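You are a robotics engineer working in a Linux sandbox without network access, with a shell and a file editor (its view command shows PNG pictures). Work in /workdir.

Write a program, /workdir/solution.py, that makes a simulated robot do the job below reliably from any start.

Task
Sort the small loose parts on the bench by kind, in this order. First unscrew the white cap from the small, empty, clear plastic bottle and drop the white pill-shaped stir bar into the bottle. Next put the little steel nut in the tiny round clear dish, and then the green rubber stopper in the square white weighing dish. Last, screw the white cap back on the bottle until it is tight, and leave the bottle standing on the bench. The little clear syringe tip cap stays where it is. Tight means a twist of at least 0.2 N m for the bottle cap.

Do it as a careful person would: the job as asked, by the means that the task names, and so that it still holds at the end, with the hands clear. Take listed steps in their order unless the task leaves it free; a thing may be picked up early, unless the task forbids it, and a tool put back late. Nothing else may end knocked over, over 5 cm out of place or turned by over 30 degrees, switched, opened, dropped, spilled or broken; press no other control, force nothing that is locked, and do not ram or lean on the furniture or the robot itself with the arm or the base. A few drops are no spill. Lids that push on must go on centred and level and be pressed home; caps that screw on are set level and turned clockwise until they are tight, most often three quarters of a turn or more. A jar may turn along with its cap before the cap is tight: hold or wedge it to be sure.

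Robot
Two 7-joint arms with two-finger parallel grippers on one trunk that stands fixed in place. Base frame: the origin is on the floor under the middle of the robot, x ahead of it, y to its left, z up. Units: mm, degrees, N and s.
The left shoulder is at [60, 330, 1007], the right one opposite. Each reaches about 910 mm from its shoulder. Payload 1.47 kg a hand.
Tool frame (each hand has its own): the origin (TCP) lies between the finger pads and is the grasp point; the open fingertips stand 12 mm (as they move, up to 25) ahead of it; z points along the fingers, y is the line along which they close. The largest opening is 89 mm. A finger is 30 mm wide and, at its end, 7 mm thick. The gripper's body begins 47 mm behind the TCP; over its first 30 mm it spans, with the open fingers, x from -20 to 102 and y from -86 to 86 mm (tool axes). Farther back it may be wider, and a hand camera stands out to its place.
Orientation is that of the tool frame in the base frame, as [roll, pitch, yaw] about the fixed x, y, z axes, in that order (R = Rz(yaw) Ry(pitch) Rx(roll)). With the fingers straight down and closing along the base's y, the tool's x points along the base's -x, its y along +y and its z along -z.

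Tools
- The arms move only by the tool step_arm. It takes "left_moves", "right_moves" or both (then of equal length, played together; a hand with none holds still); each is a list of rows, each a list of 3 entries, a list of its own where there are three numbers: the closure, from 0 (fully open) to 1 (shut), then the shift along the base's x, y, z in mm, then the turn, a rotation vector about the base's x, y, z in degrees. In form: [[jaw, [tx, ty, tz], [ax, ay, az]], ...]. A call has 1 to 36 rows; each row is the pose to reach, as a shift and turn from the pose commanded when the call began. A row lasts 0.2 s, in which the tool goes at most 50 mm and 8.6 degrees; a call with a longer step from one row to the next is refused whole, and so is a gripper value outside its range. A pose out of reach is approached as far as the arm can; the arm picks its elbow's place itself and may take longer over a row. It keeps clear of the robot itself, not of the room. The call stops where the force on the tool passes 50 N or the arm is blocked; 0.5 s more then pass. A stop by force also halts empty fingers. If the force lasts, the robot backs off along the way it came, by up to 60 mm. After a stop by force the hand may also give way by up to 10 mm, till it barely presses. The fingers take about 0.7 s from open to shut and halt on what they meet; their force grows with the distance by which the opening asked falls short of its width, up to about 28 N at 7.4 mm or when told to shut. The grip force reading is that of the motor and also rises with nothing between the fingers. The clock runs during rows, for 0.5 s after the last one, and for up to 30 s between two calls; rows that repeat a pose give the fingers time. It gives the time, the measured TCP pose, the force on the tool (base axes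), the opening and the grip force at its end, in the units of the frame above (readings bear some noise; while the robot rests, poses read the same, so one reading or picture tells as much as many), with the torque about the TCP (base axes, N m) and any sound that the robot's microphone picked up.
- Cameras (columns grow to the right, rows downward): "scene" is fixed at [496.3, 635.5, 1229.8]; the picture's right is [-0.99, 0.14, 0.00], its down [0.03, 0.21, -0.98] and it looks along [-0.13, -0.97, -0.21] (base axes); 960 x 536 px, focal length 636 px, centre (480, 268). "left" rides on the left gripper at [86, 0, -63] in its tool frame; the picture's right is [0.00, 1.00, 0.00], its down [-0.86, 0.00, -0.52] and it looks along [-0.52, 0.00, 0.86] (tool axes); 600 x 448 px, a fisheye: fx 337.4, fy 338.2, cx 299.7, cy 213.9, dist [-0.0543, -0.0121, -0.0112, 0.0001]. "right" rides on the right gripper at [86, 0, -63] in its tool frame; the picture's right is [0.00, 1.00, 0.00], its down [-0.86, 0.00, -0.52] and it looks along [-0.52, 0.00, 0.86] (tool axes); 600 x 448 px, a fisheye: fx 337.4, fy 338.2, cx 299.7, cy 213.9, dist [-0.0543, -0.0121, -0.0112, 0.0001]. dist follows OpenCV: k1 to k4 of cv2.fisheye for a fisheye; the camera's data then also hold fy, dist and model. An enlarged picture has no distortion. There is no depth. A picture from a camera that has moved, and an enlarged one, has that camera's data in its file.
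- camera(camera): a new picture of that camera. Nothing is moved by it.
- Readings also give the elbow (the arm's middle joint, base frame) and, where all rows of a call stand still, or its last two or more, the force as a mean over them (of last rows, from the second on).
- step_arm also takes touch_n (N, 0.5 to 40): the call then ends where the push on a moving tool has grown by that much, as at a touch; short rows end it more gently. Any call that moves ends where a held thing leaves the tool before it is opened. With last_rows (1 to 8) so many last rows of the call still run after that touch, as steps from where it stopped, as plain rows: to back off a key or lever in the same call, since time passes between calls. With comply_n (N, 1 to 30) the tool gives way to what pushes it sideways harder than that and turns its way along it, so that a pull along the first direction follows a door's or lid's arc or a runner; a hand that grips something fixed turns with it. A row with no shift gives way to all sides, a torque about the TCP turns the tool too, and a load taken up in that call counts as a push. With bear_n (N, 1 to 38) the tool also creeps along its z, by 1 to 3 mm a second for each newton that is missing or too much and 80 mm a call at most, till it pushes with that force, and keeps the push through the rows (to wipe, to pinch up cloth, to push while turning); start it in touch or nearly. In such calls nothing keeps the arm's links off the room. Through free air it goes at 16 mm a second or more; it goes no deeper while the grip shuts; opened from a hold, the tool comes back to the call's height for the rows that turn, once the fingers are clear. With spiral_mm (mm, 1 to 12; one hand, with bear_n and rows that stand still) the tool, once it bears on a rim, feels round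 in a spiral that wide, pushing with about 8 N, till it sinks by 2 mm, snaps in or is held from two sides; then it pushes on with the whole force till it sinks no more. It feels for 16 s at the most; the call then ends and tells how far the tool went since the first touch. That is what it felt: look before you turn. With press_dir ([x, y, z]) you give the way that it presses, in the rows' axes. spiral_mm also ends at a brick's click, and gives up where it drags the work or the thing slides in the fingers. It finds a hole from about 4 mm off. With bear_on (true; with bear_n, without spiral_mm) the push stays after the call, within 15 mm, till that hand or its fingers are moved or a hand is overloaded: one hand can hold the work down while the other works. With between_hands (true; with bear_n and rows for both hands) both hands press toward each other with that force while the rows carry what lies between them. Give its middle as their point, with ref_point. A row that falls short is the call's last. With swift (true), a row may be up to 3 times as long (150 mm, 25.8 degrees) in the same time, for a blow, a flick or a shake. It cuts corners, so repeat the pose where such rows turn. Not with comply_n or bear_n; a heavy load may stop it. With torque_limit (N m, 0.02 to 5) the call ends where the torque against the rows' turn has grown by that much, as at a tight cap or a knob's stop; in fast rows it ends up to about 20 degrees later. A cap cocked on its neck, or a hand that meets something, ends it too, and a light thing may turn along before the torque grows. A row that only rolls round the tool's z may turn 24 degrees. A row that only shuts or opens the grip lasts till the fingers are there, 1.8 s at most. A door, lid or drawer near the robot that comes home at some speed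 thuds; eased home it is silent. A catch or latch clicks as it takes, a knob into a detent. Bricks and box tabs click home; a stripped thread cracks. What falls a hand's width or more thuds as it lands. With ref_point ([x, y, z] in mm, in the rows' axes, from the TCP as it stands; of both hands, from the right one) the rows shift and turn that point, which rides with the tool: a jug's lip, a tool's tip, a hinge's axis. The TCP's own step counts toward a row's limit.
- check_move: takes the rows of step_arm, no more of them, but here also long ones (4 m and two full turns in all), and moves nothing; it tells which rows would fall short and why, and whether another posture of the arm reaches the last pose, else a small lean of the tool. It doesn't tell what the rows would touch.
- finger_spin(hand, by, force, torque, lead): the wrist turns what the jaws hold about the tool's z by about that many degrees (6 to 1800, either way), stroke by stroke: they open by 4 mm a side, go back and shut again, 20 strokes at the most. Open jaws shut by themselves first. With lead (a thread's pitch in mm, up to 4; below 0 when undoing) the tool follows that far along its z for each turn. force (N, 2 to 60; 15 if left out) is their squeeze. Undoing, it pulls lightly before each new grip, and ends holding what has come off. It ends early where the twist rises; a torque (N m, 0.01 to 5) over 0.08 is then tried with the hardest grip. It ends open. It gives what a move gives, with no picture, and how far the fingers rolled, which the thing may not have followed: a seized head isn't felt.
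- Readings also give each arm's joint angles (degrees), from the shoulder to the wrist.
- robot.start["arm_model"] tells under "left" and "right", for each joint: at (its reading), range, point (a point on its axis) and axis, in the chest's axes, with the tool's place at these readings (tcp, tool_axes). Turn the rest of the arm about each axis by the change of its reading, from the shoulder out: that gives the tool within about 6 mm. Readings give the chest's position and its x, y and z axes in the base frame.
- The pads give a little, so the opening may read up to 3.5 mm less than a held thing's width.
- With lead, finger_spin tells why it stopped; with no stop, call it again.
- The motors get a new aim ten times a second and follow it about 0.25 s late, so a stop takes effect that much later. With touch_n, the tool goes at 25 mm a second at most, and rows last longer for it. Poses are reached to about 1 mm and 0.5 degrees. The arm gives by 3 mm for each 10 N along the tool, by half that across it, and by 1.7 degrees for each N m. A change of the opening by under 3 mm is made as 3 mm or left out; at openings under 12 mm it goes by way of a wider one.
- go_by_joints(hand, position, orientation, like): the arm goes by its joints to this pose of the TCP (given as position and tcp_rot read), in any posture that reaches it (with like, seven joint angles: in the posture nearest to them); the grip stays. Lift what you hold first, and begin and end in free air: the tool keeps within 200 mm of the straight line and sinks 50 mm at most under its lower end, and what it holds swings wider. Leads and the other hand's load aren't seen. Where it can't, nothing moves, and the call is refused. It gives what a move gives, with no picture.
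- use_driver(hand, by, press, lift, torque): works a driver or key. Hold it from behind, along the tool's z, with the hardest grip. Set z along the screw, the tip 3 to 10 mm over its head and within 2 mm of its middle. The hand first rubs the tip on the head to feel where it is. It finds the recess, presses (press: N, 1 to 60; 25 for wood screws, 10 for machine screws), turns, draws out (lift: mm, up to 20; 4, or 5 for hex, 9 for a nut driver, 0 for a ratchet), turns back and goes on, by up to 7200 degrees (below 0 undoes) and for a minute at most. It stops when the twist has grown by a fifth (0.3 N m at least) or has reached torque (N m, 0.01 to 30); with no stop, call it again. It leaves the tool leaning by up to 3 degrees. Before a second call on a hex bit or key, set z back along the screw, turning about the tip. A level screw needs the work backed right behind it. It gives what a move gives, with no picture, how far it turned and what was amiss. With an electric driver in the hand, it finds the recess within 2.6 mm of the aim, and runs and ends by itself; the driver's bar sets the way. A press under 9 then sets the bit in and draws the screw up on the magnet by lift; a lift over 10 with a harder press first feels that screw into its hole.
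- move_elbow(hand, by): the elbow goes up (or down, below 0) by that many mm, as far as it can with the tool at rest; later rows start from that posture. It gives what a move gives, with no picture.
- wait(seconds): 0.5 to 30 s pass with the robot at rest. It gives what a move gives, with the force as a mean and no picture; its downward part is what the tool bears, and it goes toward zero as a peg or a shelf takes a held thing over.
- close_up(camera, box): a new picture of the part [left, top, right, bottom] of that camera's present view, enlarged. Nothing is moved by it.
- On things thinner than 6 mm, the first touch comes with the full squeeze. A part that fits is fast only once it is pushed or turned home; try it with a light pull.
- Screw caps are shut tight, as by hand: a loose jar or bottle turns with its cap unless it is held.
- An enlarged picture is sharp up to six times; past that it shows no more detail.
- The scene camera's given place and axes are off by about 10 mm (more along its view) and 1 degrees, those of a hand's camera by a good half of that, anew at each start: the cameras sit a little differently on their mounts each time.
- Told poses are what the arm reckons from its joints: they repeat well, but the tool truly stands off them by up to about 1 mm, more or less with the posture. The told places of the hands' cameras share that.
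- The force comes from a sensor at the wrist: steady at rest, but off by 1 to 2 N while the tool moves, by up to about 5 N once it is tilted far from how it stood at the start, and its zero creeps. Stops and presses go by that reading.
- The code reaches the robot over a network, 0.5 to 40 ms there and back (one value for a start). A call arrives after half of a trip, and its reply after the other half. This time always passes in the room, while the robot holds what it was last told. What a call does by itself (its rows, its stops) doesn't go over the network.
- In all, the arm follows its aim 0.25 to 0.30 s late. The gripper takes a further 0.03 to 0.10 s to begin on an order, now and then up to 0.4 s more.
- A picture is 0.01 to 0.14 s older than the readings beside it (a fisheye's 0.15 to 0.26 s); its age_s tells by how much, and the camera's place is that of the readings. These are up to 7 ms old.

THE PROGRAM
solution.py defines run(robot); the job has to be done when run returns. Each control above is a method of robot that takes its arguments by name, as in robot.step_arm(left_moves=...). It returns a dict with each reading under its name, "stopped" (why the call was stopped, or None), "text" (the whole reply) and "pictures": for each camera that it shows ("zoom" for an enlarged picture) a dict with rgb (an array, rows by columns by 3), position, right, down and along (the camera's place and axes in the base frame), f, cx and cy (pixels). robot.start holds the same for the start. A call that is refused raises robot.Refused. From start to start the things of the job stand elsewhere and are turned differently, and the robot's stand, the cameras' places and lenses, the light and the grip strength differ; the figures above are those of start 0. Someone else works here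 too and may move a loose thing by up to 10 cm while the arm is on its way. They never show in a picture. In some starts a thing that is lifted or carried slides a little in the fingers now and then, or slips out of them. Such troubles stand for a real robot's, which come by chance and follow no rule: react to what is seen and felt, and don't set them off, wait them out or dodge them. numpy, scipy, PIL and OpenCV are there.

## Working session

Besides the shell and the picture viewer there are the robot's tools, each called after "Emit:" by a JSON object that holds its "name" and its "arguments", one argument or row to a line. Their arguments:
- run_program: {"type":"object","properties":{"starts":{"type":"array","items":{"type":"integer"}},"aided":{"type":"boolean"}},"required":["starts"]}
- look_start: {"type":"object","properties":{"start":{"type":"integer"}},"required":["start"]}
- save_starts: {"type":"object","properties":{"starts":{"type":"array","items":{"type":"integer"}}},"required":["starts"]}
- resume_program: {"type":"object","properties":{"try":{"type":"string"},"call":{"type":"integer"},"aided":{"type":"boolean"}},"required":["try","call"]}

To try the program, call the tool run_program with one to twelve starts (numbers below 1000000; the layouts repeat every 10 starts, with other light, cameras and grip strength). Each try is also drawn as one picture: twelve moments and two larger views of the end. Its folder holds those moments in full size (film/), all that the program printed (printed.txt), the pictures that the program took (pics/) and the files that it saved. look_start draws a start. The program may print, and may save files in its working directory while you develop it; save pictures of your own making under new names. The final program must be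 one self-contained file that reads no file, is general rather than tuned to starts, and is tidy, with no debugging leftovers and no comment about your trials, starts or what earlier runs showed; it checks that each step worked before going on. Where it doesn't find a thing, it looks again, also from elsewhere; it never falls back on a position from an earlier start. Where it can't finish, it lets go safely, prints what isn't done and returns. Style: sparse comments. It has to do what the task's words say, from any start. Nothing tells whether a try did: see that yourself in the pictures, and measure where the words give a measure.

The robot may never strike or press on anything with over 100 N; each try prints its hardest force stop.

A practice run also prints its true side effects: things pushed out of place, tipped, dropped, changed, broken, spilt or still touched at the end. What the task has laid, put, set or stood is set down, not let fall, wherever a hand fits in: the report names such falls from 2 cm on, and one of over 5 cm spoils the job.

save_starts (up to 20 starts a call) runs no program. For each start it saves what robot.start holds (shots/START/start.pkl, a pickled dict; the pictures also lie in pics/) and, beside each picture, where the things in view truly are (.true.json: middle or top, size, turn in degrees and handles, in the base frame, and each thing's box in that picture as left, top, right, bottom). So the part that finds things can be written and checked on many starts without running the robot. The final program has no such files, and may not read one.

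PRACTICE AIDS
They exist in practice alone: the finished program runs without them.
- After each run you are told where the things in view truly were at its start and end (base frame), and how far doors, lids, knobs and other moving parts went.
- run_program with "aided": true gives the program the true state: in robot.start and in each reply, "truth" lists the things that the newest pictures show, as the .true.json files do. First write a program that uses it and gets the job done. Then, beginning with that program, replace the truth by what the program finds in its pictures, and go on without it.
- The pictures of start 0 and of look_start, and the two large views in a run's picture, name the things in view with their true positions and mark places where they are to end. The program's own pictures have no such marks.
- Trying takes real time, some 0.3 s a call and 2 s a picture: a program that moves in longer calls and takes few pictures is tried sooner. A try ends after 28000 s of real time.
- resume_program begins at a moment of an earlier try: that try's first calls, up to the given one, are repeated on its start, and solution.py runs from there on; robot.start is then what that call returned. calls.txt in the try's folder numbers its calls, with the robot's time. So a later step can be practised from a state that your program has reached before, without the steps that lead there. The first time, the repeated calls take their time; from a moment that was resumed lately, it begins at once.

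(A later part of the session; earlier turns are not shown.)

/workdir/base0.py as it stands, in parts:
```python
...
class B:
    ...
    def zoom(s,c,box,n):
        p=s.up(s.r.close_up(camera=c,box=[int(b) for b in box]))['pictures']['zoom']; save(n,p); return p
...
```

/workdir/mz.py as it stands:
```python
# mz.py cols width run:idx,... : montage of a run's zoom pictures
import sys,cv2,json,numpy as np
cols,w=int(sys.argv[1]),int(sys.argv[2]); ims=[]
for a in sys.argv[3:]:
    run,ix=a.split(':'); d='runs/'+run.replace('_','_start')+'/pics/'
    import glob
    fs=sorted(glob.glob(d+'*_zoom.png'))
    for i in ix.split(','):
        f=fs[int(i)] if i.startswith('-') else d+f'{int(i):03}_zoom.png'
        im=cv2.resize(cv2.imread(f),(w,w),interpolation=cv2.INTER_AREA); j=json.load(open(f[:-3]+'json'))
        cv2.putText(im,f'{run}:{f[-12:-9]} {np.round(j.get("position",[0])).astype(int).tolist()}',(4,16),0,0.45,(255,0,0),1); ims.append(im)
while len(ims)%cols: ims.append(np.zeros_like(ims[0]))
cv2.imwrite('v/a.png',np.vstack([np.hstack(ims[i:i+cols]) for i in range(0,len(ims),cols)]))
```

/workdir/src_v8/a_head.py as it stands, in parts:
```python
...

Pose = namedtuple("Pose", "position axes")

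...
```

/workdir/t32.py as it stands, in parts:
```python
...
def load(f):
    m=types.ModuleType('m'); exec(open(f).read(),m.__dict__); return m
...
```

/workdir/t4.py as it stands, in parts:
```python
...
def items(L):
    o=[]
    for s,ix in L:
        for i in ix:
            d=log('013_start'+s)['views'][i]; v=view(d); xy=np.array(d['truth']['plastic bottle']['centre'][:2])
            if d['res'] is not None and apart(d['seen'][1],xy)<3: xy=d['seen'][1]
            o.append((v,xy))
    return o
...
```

View /workdir/runs/051_start289/film.png

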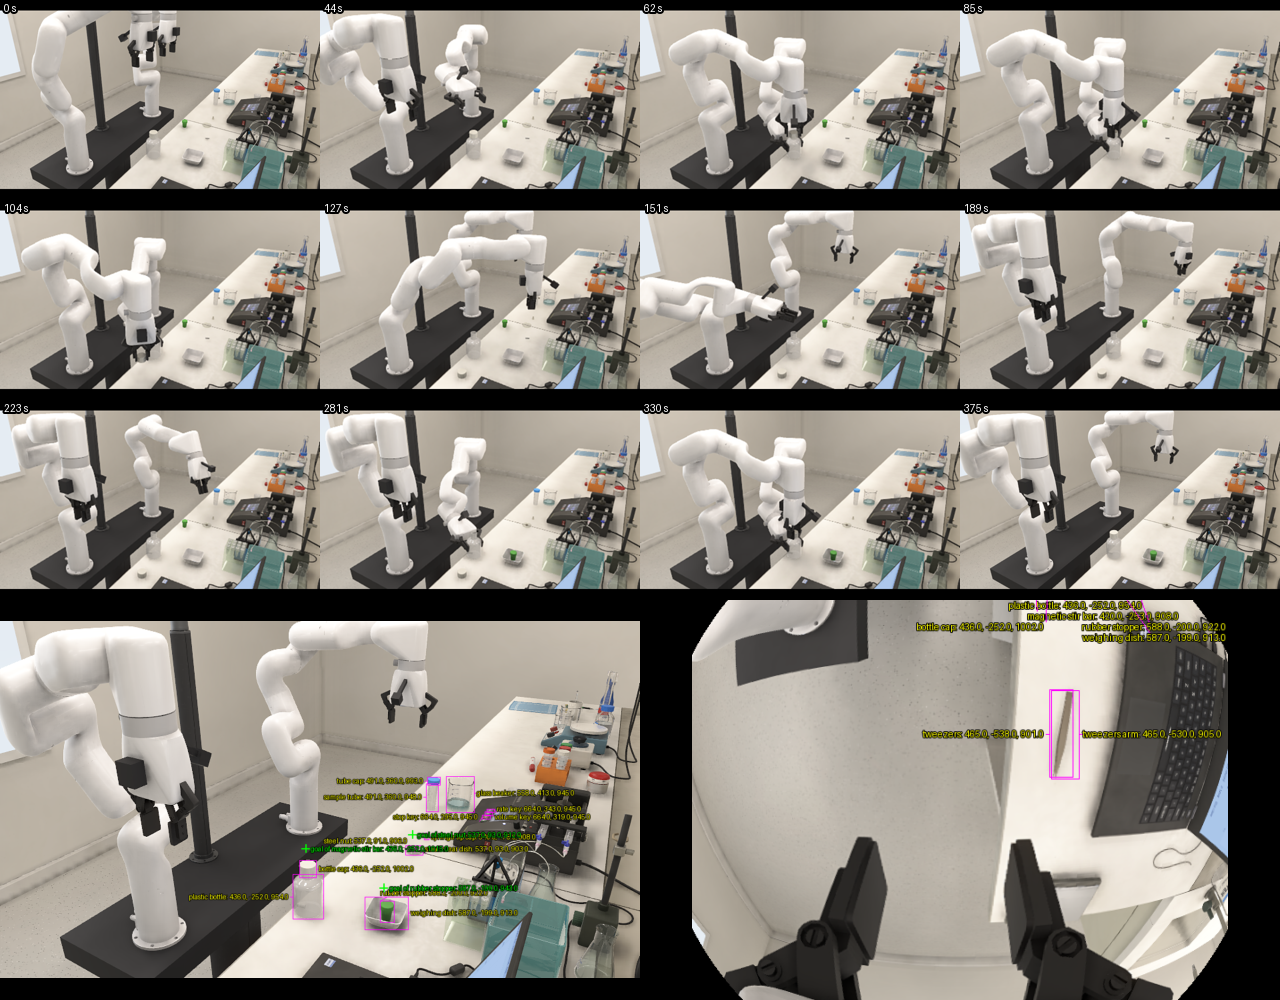

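```bash
cd /workdir && grep -l "fell short" runs/0[3-5]*/printed.txt; python3 - <<'EOF'
import cv2,json,glob,numpy as np
B={280:(449,-274),281:(589,-176),282:(604,-111),283:(481,-58),284:(550,-163),285:(635,-89),286:(554,-170),287:(481,-128),288:(495,-124),289:(436,-252)}
ims=[];tops=[]
for s,(x,y) in B.items():
    d=f'runs/051_start{s}/'; j=json.load(open(d+'pics/000_scene.json'))
    im=cv2.imread(sorted(glob.glob(d+'film/*.png'))[-1]); k=im.shape[1]/960
    q=np.array([x,y,960.])-j['position']; z=q@j['along']; u=(j['cx']+j['f']*(q@j['right'])/z)*k; v=(j['cy']+j['f']*(q@j['down'])/z)*k
    h=int(85*j['f']/z*k); p=cv2.copyMakeBorder(im,200,200,200,200,0)
    c=cv2.resize(p[int(v)+200-h:int(v)+200+h,int(u)+200-h:int(u)+200+h],(300,300),interpolation=cv2.INTER_CUBIC); cv2.putText(c,str(s),(4,20),0,.7,(255,0,0),2); ims.append(c)
    t=cv2.resize(cv2.imread(sorted(glob.glob(d+'pics/*zoom.png'))[-1]),(300,300),interpolation=cv2.INTER_AREA); tops.append(t)
cv2.imwrite('v/a.png',np.vstack([np.hstack(r) for r in (ims[:5],tops[:5],ims[5:],tops[5:])]))
for s in (283,284,285):
    print(s,[(p[-13:-10],np.round(json.load(open(p))['position']).astype(int).tolist()) for p in sorted(glob.glob(f'runs/051_start{s}/pics/*zoom.json'))[12:]])
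EOF
```

```text
runs/034_start245/printed.txt
runs/036_start125/printed.txt
runs/051_start289/printed.txt
283 [('025', [424, -47, 1175]), ('033', [543, -119, 1148]), ('082', [615, 191, 1148]), ('086', [612, 185, 1052]), ('096', [479, -58, 1179]), ('104', [480, -60, 1179]), ('108', [463, 451, 1148]), ('111', [448, 460, 1008]), ('121', [651, -100, 1038]), ('130', [655, -36, 1179]), ('133', [655, -36, 1179]), ('138', [554, 95, 1148]), ('141', [556, 97, 1148]), ('145', [556, 98, 1058]), ('151', [577, -110, 1056]), ('160', [567, -172, 1180]), ('163', [567, -172, 1180]), ('170', [426, -47, 1175]), ('177', [511, -194, 1148]), ('180', [512, -194, 1044]), ('187', [563, -34, 1163]), ('234', [479, -56, 1181])]
284 [('025', [496, -150, 1174]), ('033', [611, -226, 1147]), ('083', [712, -20, 1156]), ('087', [731, 1, 1071]), ('095', [550, -165, 1180]), ('103', [549, -162, 1179]), ('106', [613, 23, 1147]), ('110', [612, 25, 1037]), ('118', [650, 22, 1036]), ('127', [599, 64, 1179]), ('130', [599, 64, 1180]), ('135', [439, 181, 1148]), ('138', [450, 192, 1148]), ('141', [460, 187, 1071]), ('149', [718, -135, 1058]), ('158', [689, -78, 1181]), ('161', [689, -77, 1181]), ('168', [496, -148, 1174]), ('175', [512, -232, 1148]), ('178', [511, -233, 1044]), ('185', [635, -142, 1163]), ('233', [554, -163, 1181])]
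285 [('025', [580, -82, 1174]), ('033', [705, -141, 1148]), ('084', [570, 220, 1160]), ('087', [586, 238, 1040]), ('096', [637, -89, 1181]), ('104', [637, -87, 1181]), ('109', [481, 159, 1148]), ('112', [482, 158, 1038]), ('120', [506, -76, 1036]), ('129', [505, -13, 1179]), ('133', [505, -13, 1179]), ('137', [496, -107, 1149]), ('141', [494, -106, 1059]), ('147', [493, -293, 1057]), ('156', [491, -359, 1181]), ('160', [492, -360, 1181]), ('166', [581, -82, 1174]), ('173', [648, -194, 1148]), ('177', [646, -193, 1044]), ('183', [712, -55, 1165]), ('228', [636, -87, 1180])]
```

View /workdir/v/a.png

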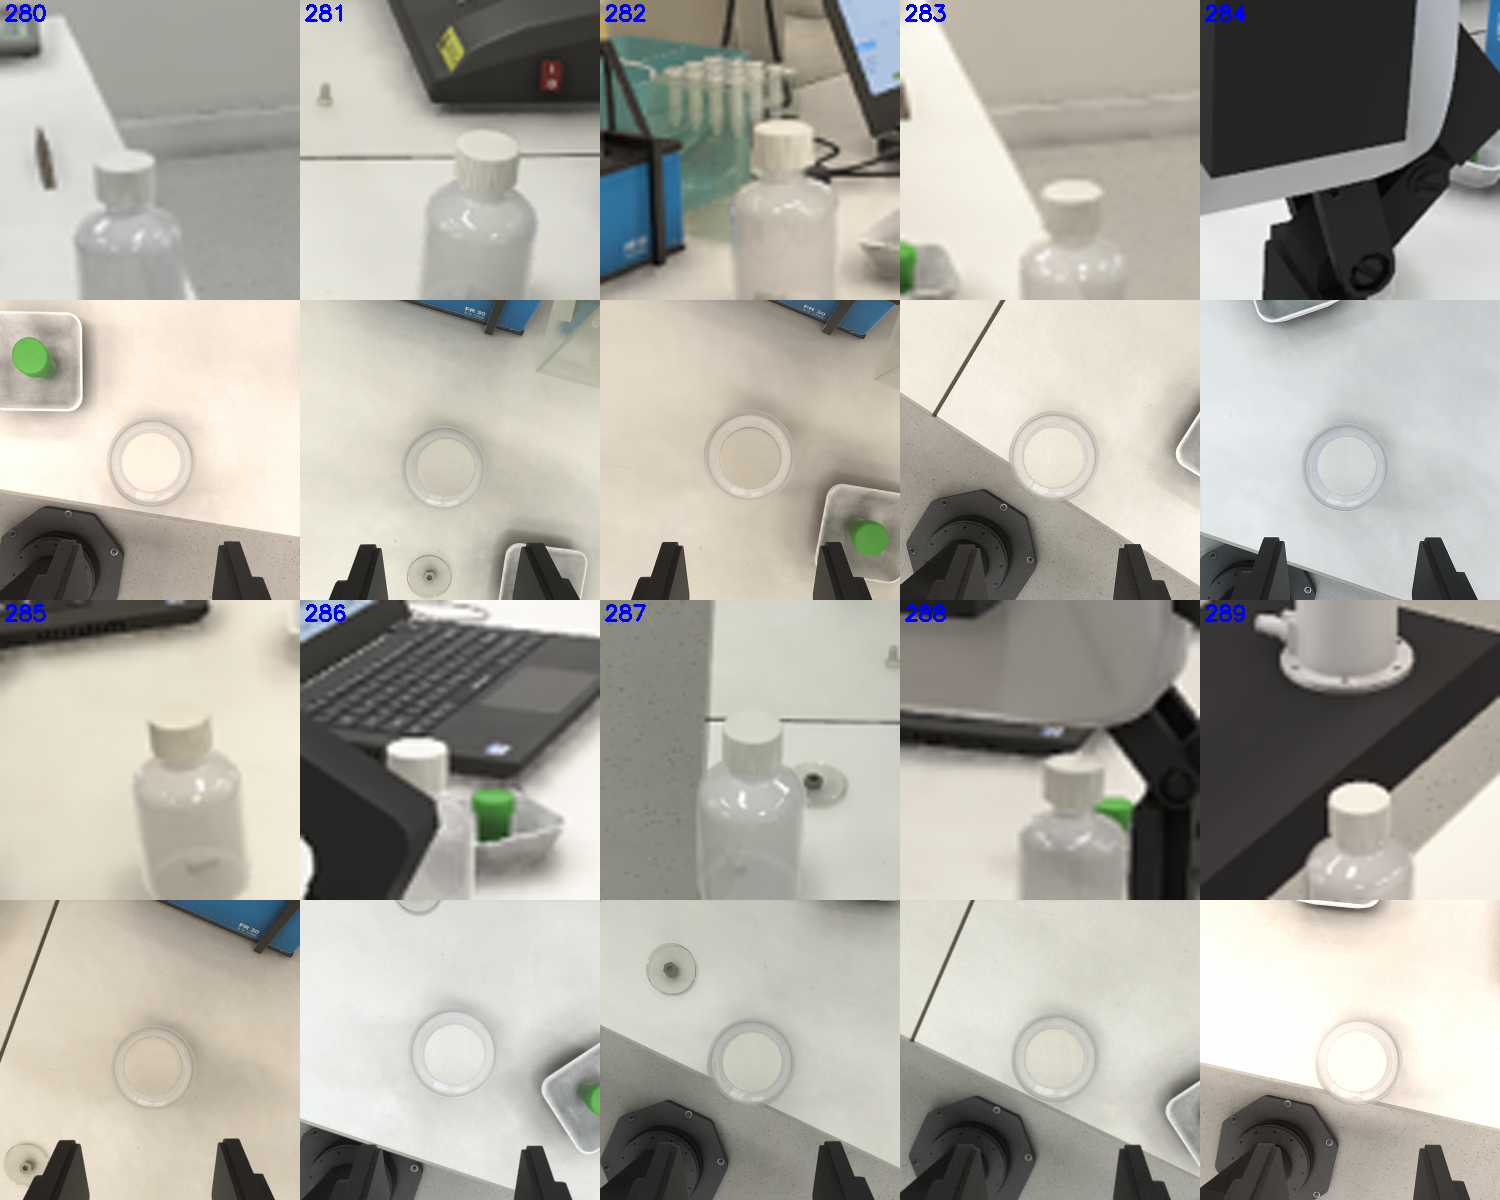

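```bash
cd /workdir && python3 mz.py 3 450 051_283:96,104,133 051_284:130,135,158 && cat > solution.py <<'EOF'
def run(robot):
    r = robot.start
    print({k: r[k] for k in r if k.startswith(("right_p", "right_tcp", "right_w", "right_el", "right_j", "stopped"))})
    print([l for l in r.get("text", "").split("\n") if not l.startswith(("left", "right_", "chest", "clock"))])
EOF
```

```text
(no output)
```

View /workdir/v/a.png

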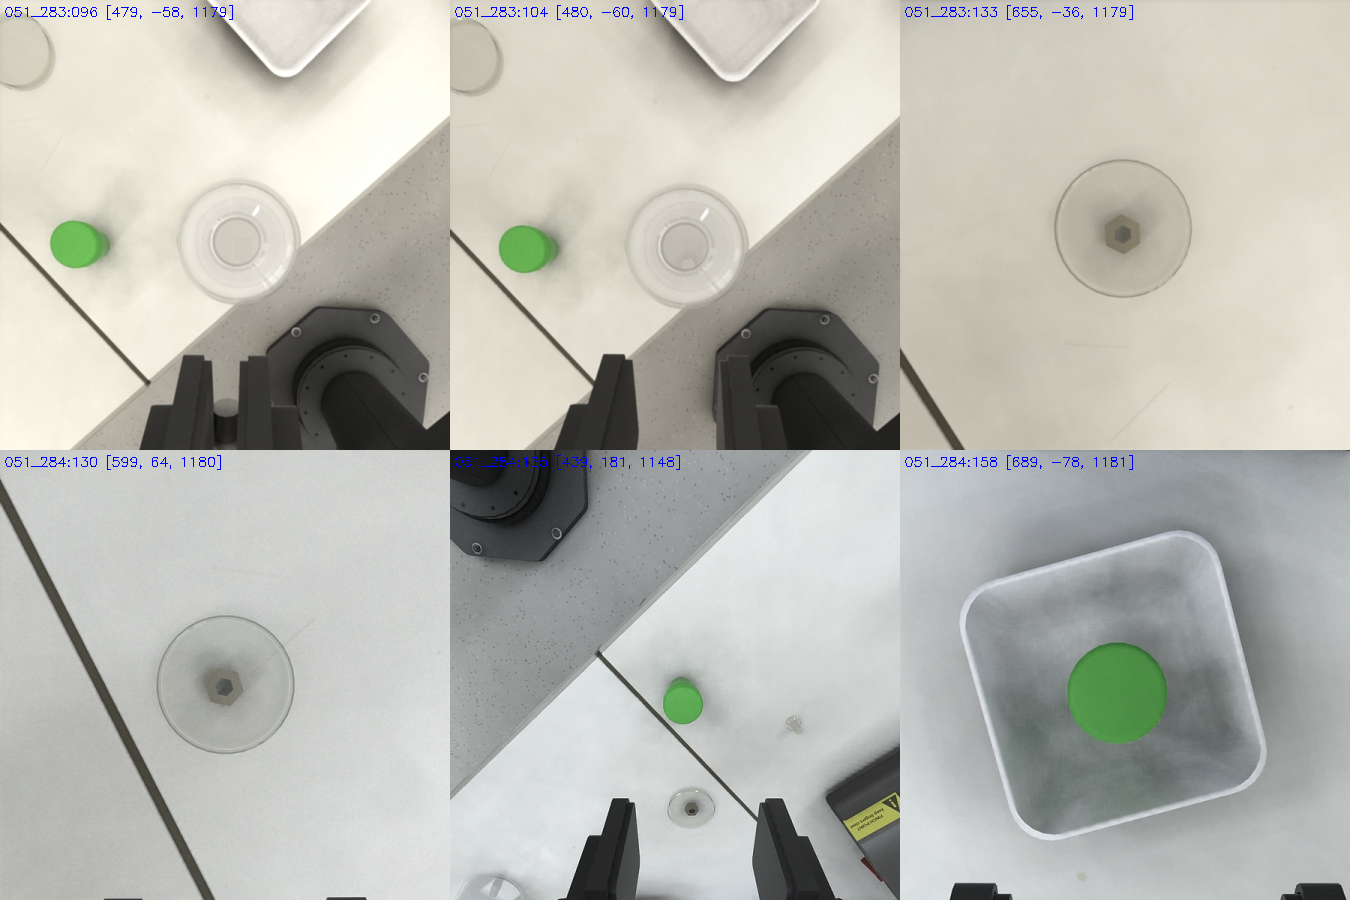

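Emit:
{"name": "resume_program", "arguments": {
  "try": "051_start289",
  "call": 86
}}

```text
start 289: the program ran to its end; ended at 161 s after 0 calls; force stops 0; side effects: none; picture: runs/052_start289/film.png
truly, at the start (base frame, mm): plastic bottle middle [434.0, -252.0, 954.0], turned 175.0 degrees; magnetic stir bar middle [581.0, -19.0, 904.0], turned -152.0 degrees; steel nut middle [479.0, 464.0, 902.0], turned -91.0 degrees; small clear dish middle [537.0, 93.0, 903.0], turned -115.0 degrees; rubber stopper middle [444.0, 26.0, 918.0], turned -32.0 degrees; weighing dish middle [587.0, -199.0, 913.0], turned 98.0 degrees; bottle cap middle [434.0, -252.0, 1002.0], turned 175.0 degrees; tube cap middle [491.0, 360.0, 993.0], turned -110.0 degrees; syringe tip cap middle [540.0, 178.0, 908.0], turned -90.0 degrees
truly, at the end (base frame, mm): plastic bottle middle [435.0, -252.0, 954.0], turned 175.0 degrees; magnetic stir bar middle [418.0, -255.0, 908.0], turned 10.0 degrees; steel nut middle [479.0, 464.0, 902.0], turned -91.0 degrees; small clear dish middle [537.0, 93.0, 903.0], turned -115.0 degrees; rubber stopper middle [444.0, 26.0, 918.0], turned -32.0 degrees; weighing dish middle [587.0, -199.0, 913.0], turned 98.0 degrees; tube cap middle [491.0, 360.0, 993.0], turned -110.0 degrees; sample tube middle [491.0, 360.0, 948.0], turned -110.0 degrees; glass beaker middle [558.0, 413.0, 945.0], turned -115.0 degrees; tweezers arm middle [465.0, -530.0, 905.0], turned to -0.0 degrees (shut 0.0, open 3.0); bottle cap middle [462.0, -379.0, 910.0], turned -57.0 degrees; tweezers middle [465.0, -538.0, 901.0], turned -92.0 degrees; rate key middle [664.0, 343.0, 945.0], slid to -0.0 (shut 0.0, open 2.0); volume key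 middle [664.0, 319.0, 945.0], slid to -0.0 (shut 0.0, open 2.0); stop key middle [664.0, 295.0, 945.0], slid to -0.0 (shut 0.0, open 2.0); syringe tip cap middle [540.0, 178.0, 908.0], turned -90.0 degrees
truly, parts that move: tweezers arm turns from 0 (shut) to 3 (open) degrees: -0 at the start, -0 to -0 on the way, -0 at the end; rate key slides from 0 (shut) to 2 (open) mm: -0 at the start, -0 to -0 on the way, -0 at the end; volume key slides from 0 (shut) to 2 (open) mm: -0 at the start, -0 to -0 on the way, -0 at the end; stop key slides from 0 (shut) to 2 (open) mm: -0 at the start, -0 to -0 on the way, -0 at the end; microtube lid turns from 0 (shut) to 130 (open) degrees: -0 at the start, -0 to -0 on the way, -0 at the end; microtube lid turns from 0 (shut) to 130 (open) degrees: -0 at the start, -0 to -0 on the way, -0 at the end; microtube lid turns from 0 (shut) to 130 (open) degrees: -0 at the start, -0 to -0 on the way, -0 at the end; microtube lid turns from 0 (shut) to 130 (open) degrees: -0 at the start, -0 to -0 on the way, -0 at the end
{'stopped': None, 'right_position': [336.1, -474.8, 1169.5], 'right_tcp_rot': [177.2, -0.8, 82.2], 'right_wrist_force': [0.2, -0.1, -0.3], 'right_joint angles': [-98.7, -2.9, 66.2, 84.2, -175.4, -94.7, 65.7], 'right_elbow': [107.1, -343.0, 1301.1]}
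['right hand out of reach, approached as far as the arm can: row 12 (row 12: joint 5, 6 at its end (1 is at the shoulder); short by 8.0 mm and 2.0 degrees)', "right joints allow a turn about the tool's z of: [110.0, -240.0]"]
```

Emit:
{"name": "resume_program", "arguments": {
  "try": "051_start289",
  "call": 83
}}

```text
start 289: the program ran to its end; ended at 153 s after 0 calls; force stops 0; side effects: none; picture: runs/053_start289/film.png
truly, at the start (base frame, mm): plastic bottle middle [434.0, -252.0, 954.0], turned 175.0 degrees; magnetic stir bar middle [581.0, -19.0, 904.0], turned -152.0 degrees; steel nut middle [479.0, 464.0, 902.0], turned -91.0 degrees; small clear dish middle [537.0, 93.0, 903.0], turned -115.0 degrees; rubber stopper middle [444.0, 26.0, 918.0], turned -32.0 degrees; weighing dish middle [587.0, -199.0, 913.0], turned 98.0 degrees; bottle cap middle [434.0, -252.0, 1002.0], turned 175.0 degrees; tube cap middle [491.0, 360.0, 993.0], turned -110.0 degrees; syringe tip cap middle [540.0, 178.0, 908.0], turned -90.0 degrees
truly, at the end (base frame, mm): plastic bottle middle [435.0, -252.0, 954.0], turned 175.0 degrees; magnetic stir bar middle [418.0, -255.0, 908.0], turned 10.0 degrees; steel nut middle [479.0, 464.0, 902.0], turned -91.0 degrees; small clear dish middle [537.0, 93.0, 903.0], turned -115.0 degrees; rubber stopper middle [444.0, 26.0, 918.0], turned -32.0 degrees; weighing dish middle [587.0, -199.0, 913.0], turned 98.0 degrees; tube cap middle [491.0, 360.0, 993.0], turned -110.0 degrees; bottle cap middle [462.0, -379.0, 910.0], turned -57.0 degrees; sample tube middle [491.0, 360.0, 948.0], turned -110.0 degrees; glass beaker middle [558.0, 413.0, 945.0], turned -115.0 degrees; tweezers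 middle [465.0, -538.0, 901.0], turned -92.0 degrees; tweezers arm middle [465.0, -530.0, 905.0], turned to -0.0 degrees (shut 0.0, open 3.0); microtube lid middle [715.0, -188.0, 1009.0], turned to -0.0 degrees (shut 0.0, open 130.0); microtube lid middle [714.0, -168.0, 1009.0], turned to -0.0 degrees (shut 0.0, open 130.0); microtube middle [715.0, -188.0, 989.0], turned 2.0 degrees; microtube middle [714.0, -168.0, 989.0], turned -5.0 degrees
truly, parts that move: tweezers arm turns from 0 (shut) to 3 (open) degrees: -0 at the start, -0 to -0 on the way, -0 at the end; rate key slides from 0 (shut) to 2 (open) mm: -0 at the start, -0 to -0 on the way, -0 at the end; volume key slides from 0 (shut) to 2 (open) mm: -0 at the start, -0 to -0 on the way, -0 at the end; stop key slides from 0 (shut) to 2 (open) mm: -0 at the start, -0 to -0 on the way, -0 at the end; microtube lid turns from 0 (shut) to 130 (open) degrees: -0 at the start, -0 to -0 on the way, -0 at the end; microtube lid turns from 0 (shut) to 130 (open) degrees: -0 at the start, -0 to -0 on the way, -0 at the end; microtube lid turns from 0 (shut) to 130 (open) degrees: -0 at the start, -0 to -0 on the way, -0 at the end; microtube lid turns from 0 (shut) to 130 (open) degrees: -0 at the start, -0 to -0 on the way, -0 at the end
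{'stopped': None, 'right_position': [387.1, -263.1, 1086.7], 'right_tcp_rot': [179.9, -25.0, 11.6], 'right_wrist_force': [0.2, -0.1, -0.3], 'right_joint angles': [-54.9, -31.9, 38.5, 118.5, -146.2, -66.9, 143.4], 'right_elbow': [18.1, -213.0, 1277.1]}
["right joints allow a turn about the tool's z of: [60.0, -350.0]"]
```

```bash
cd /workdir && cp final_v8.py solution.py
```

```text
(no output)
```

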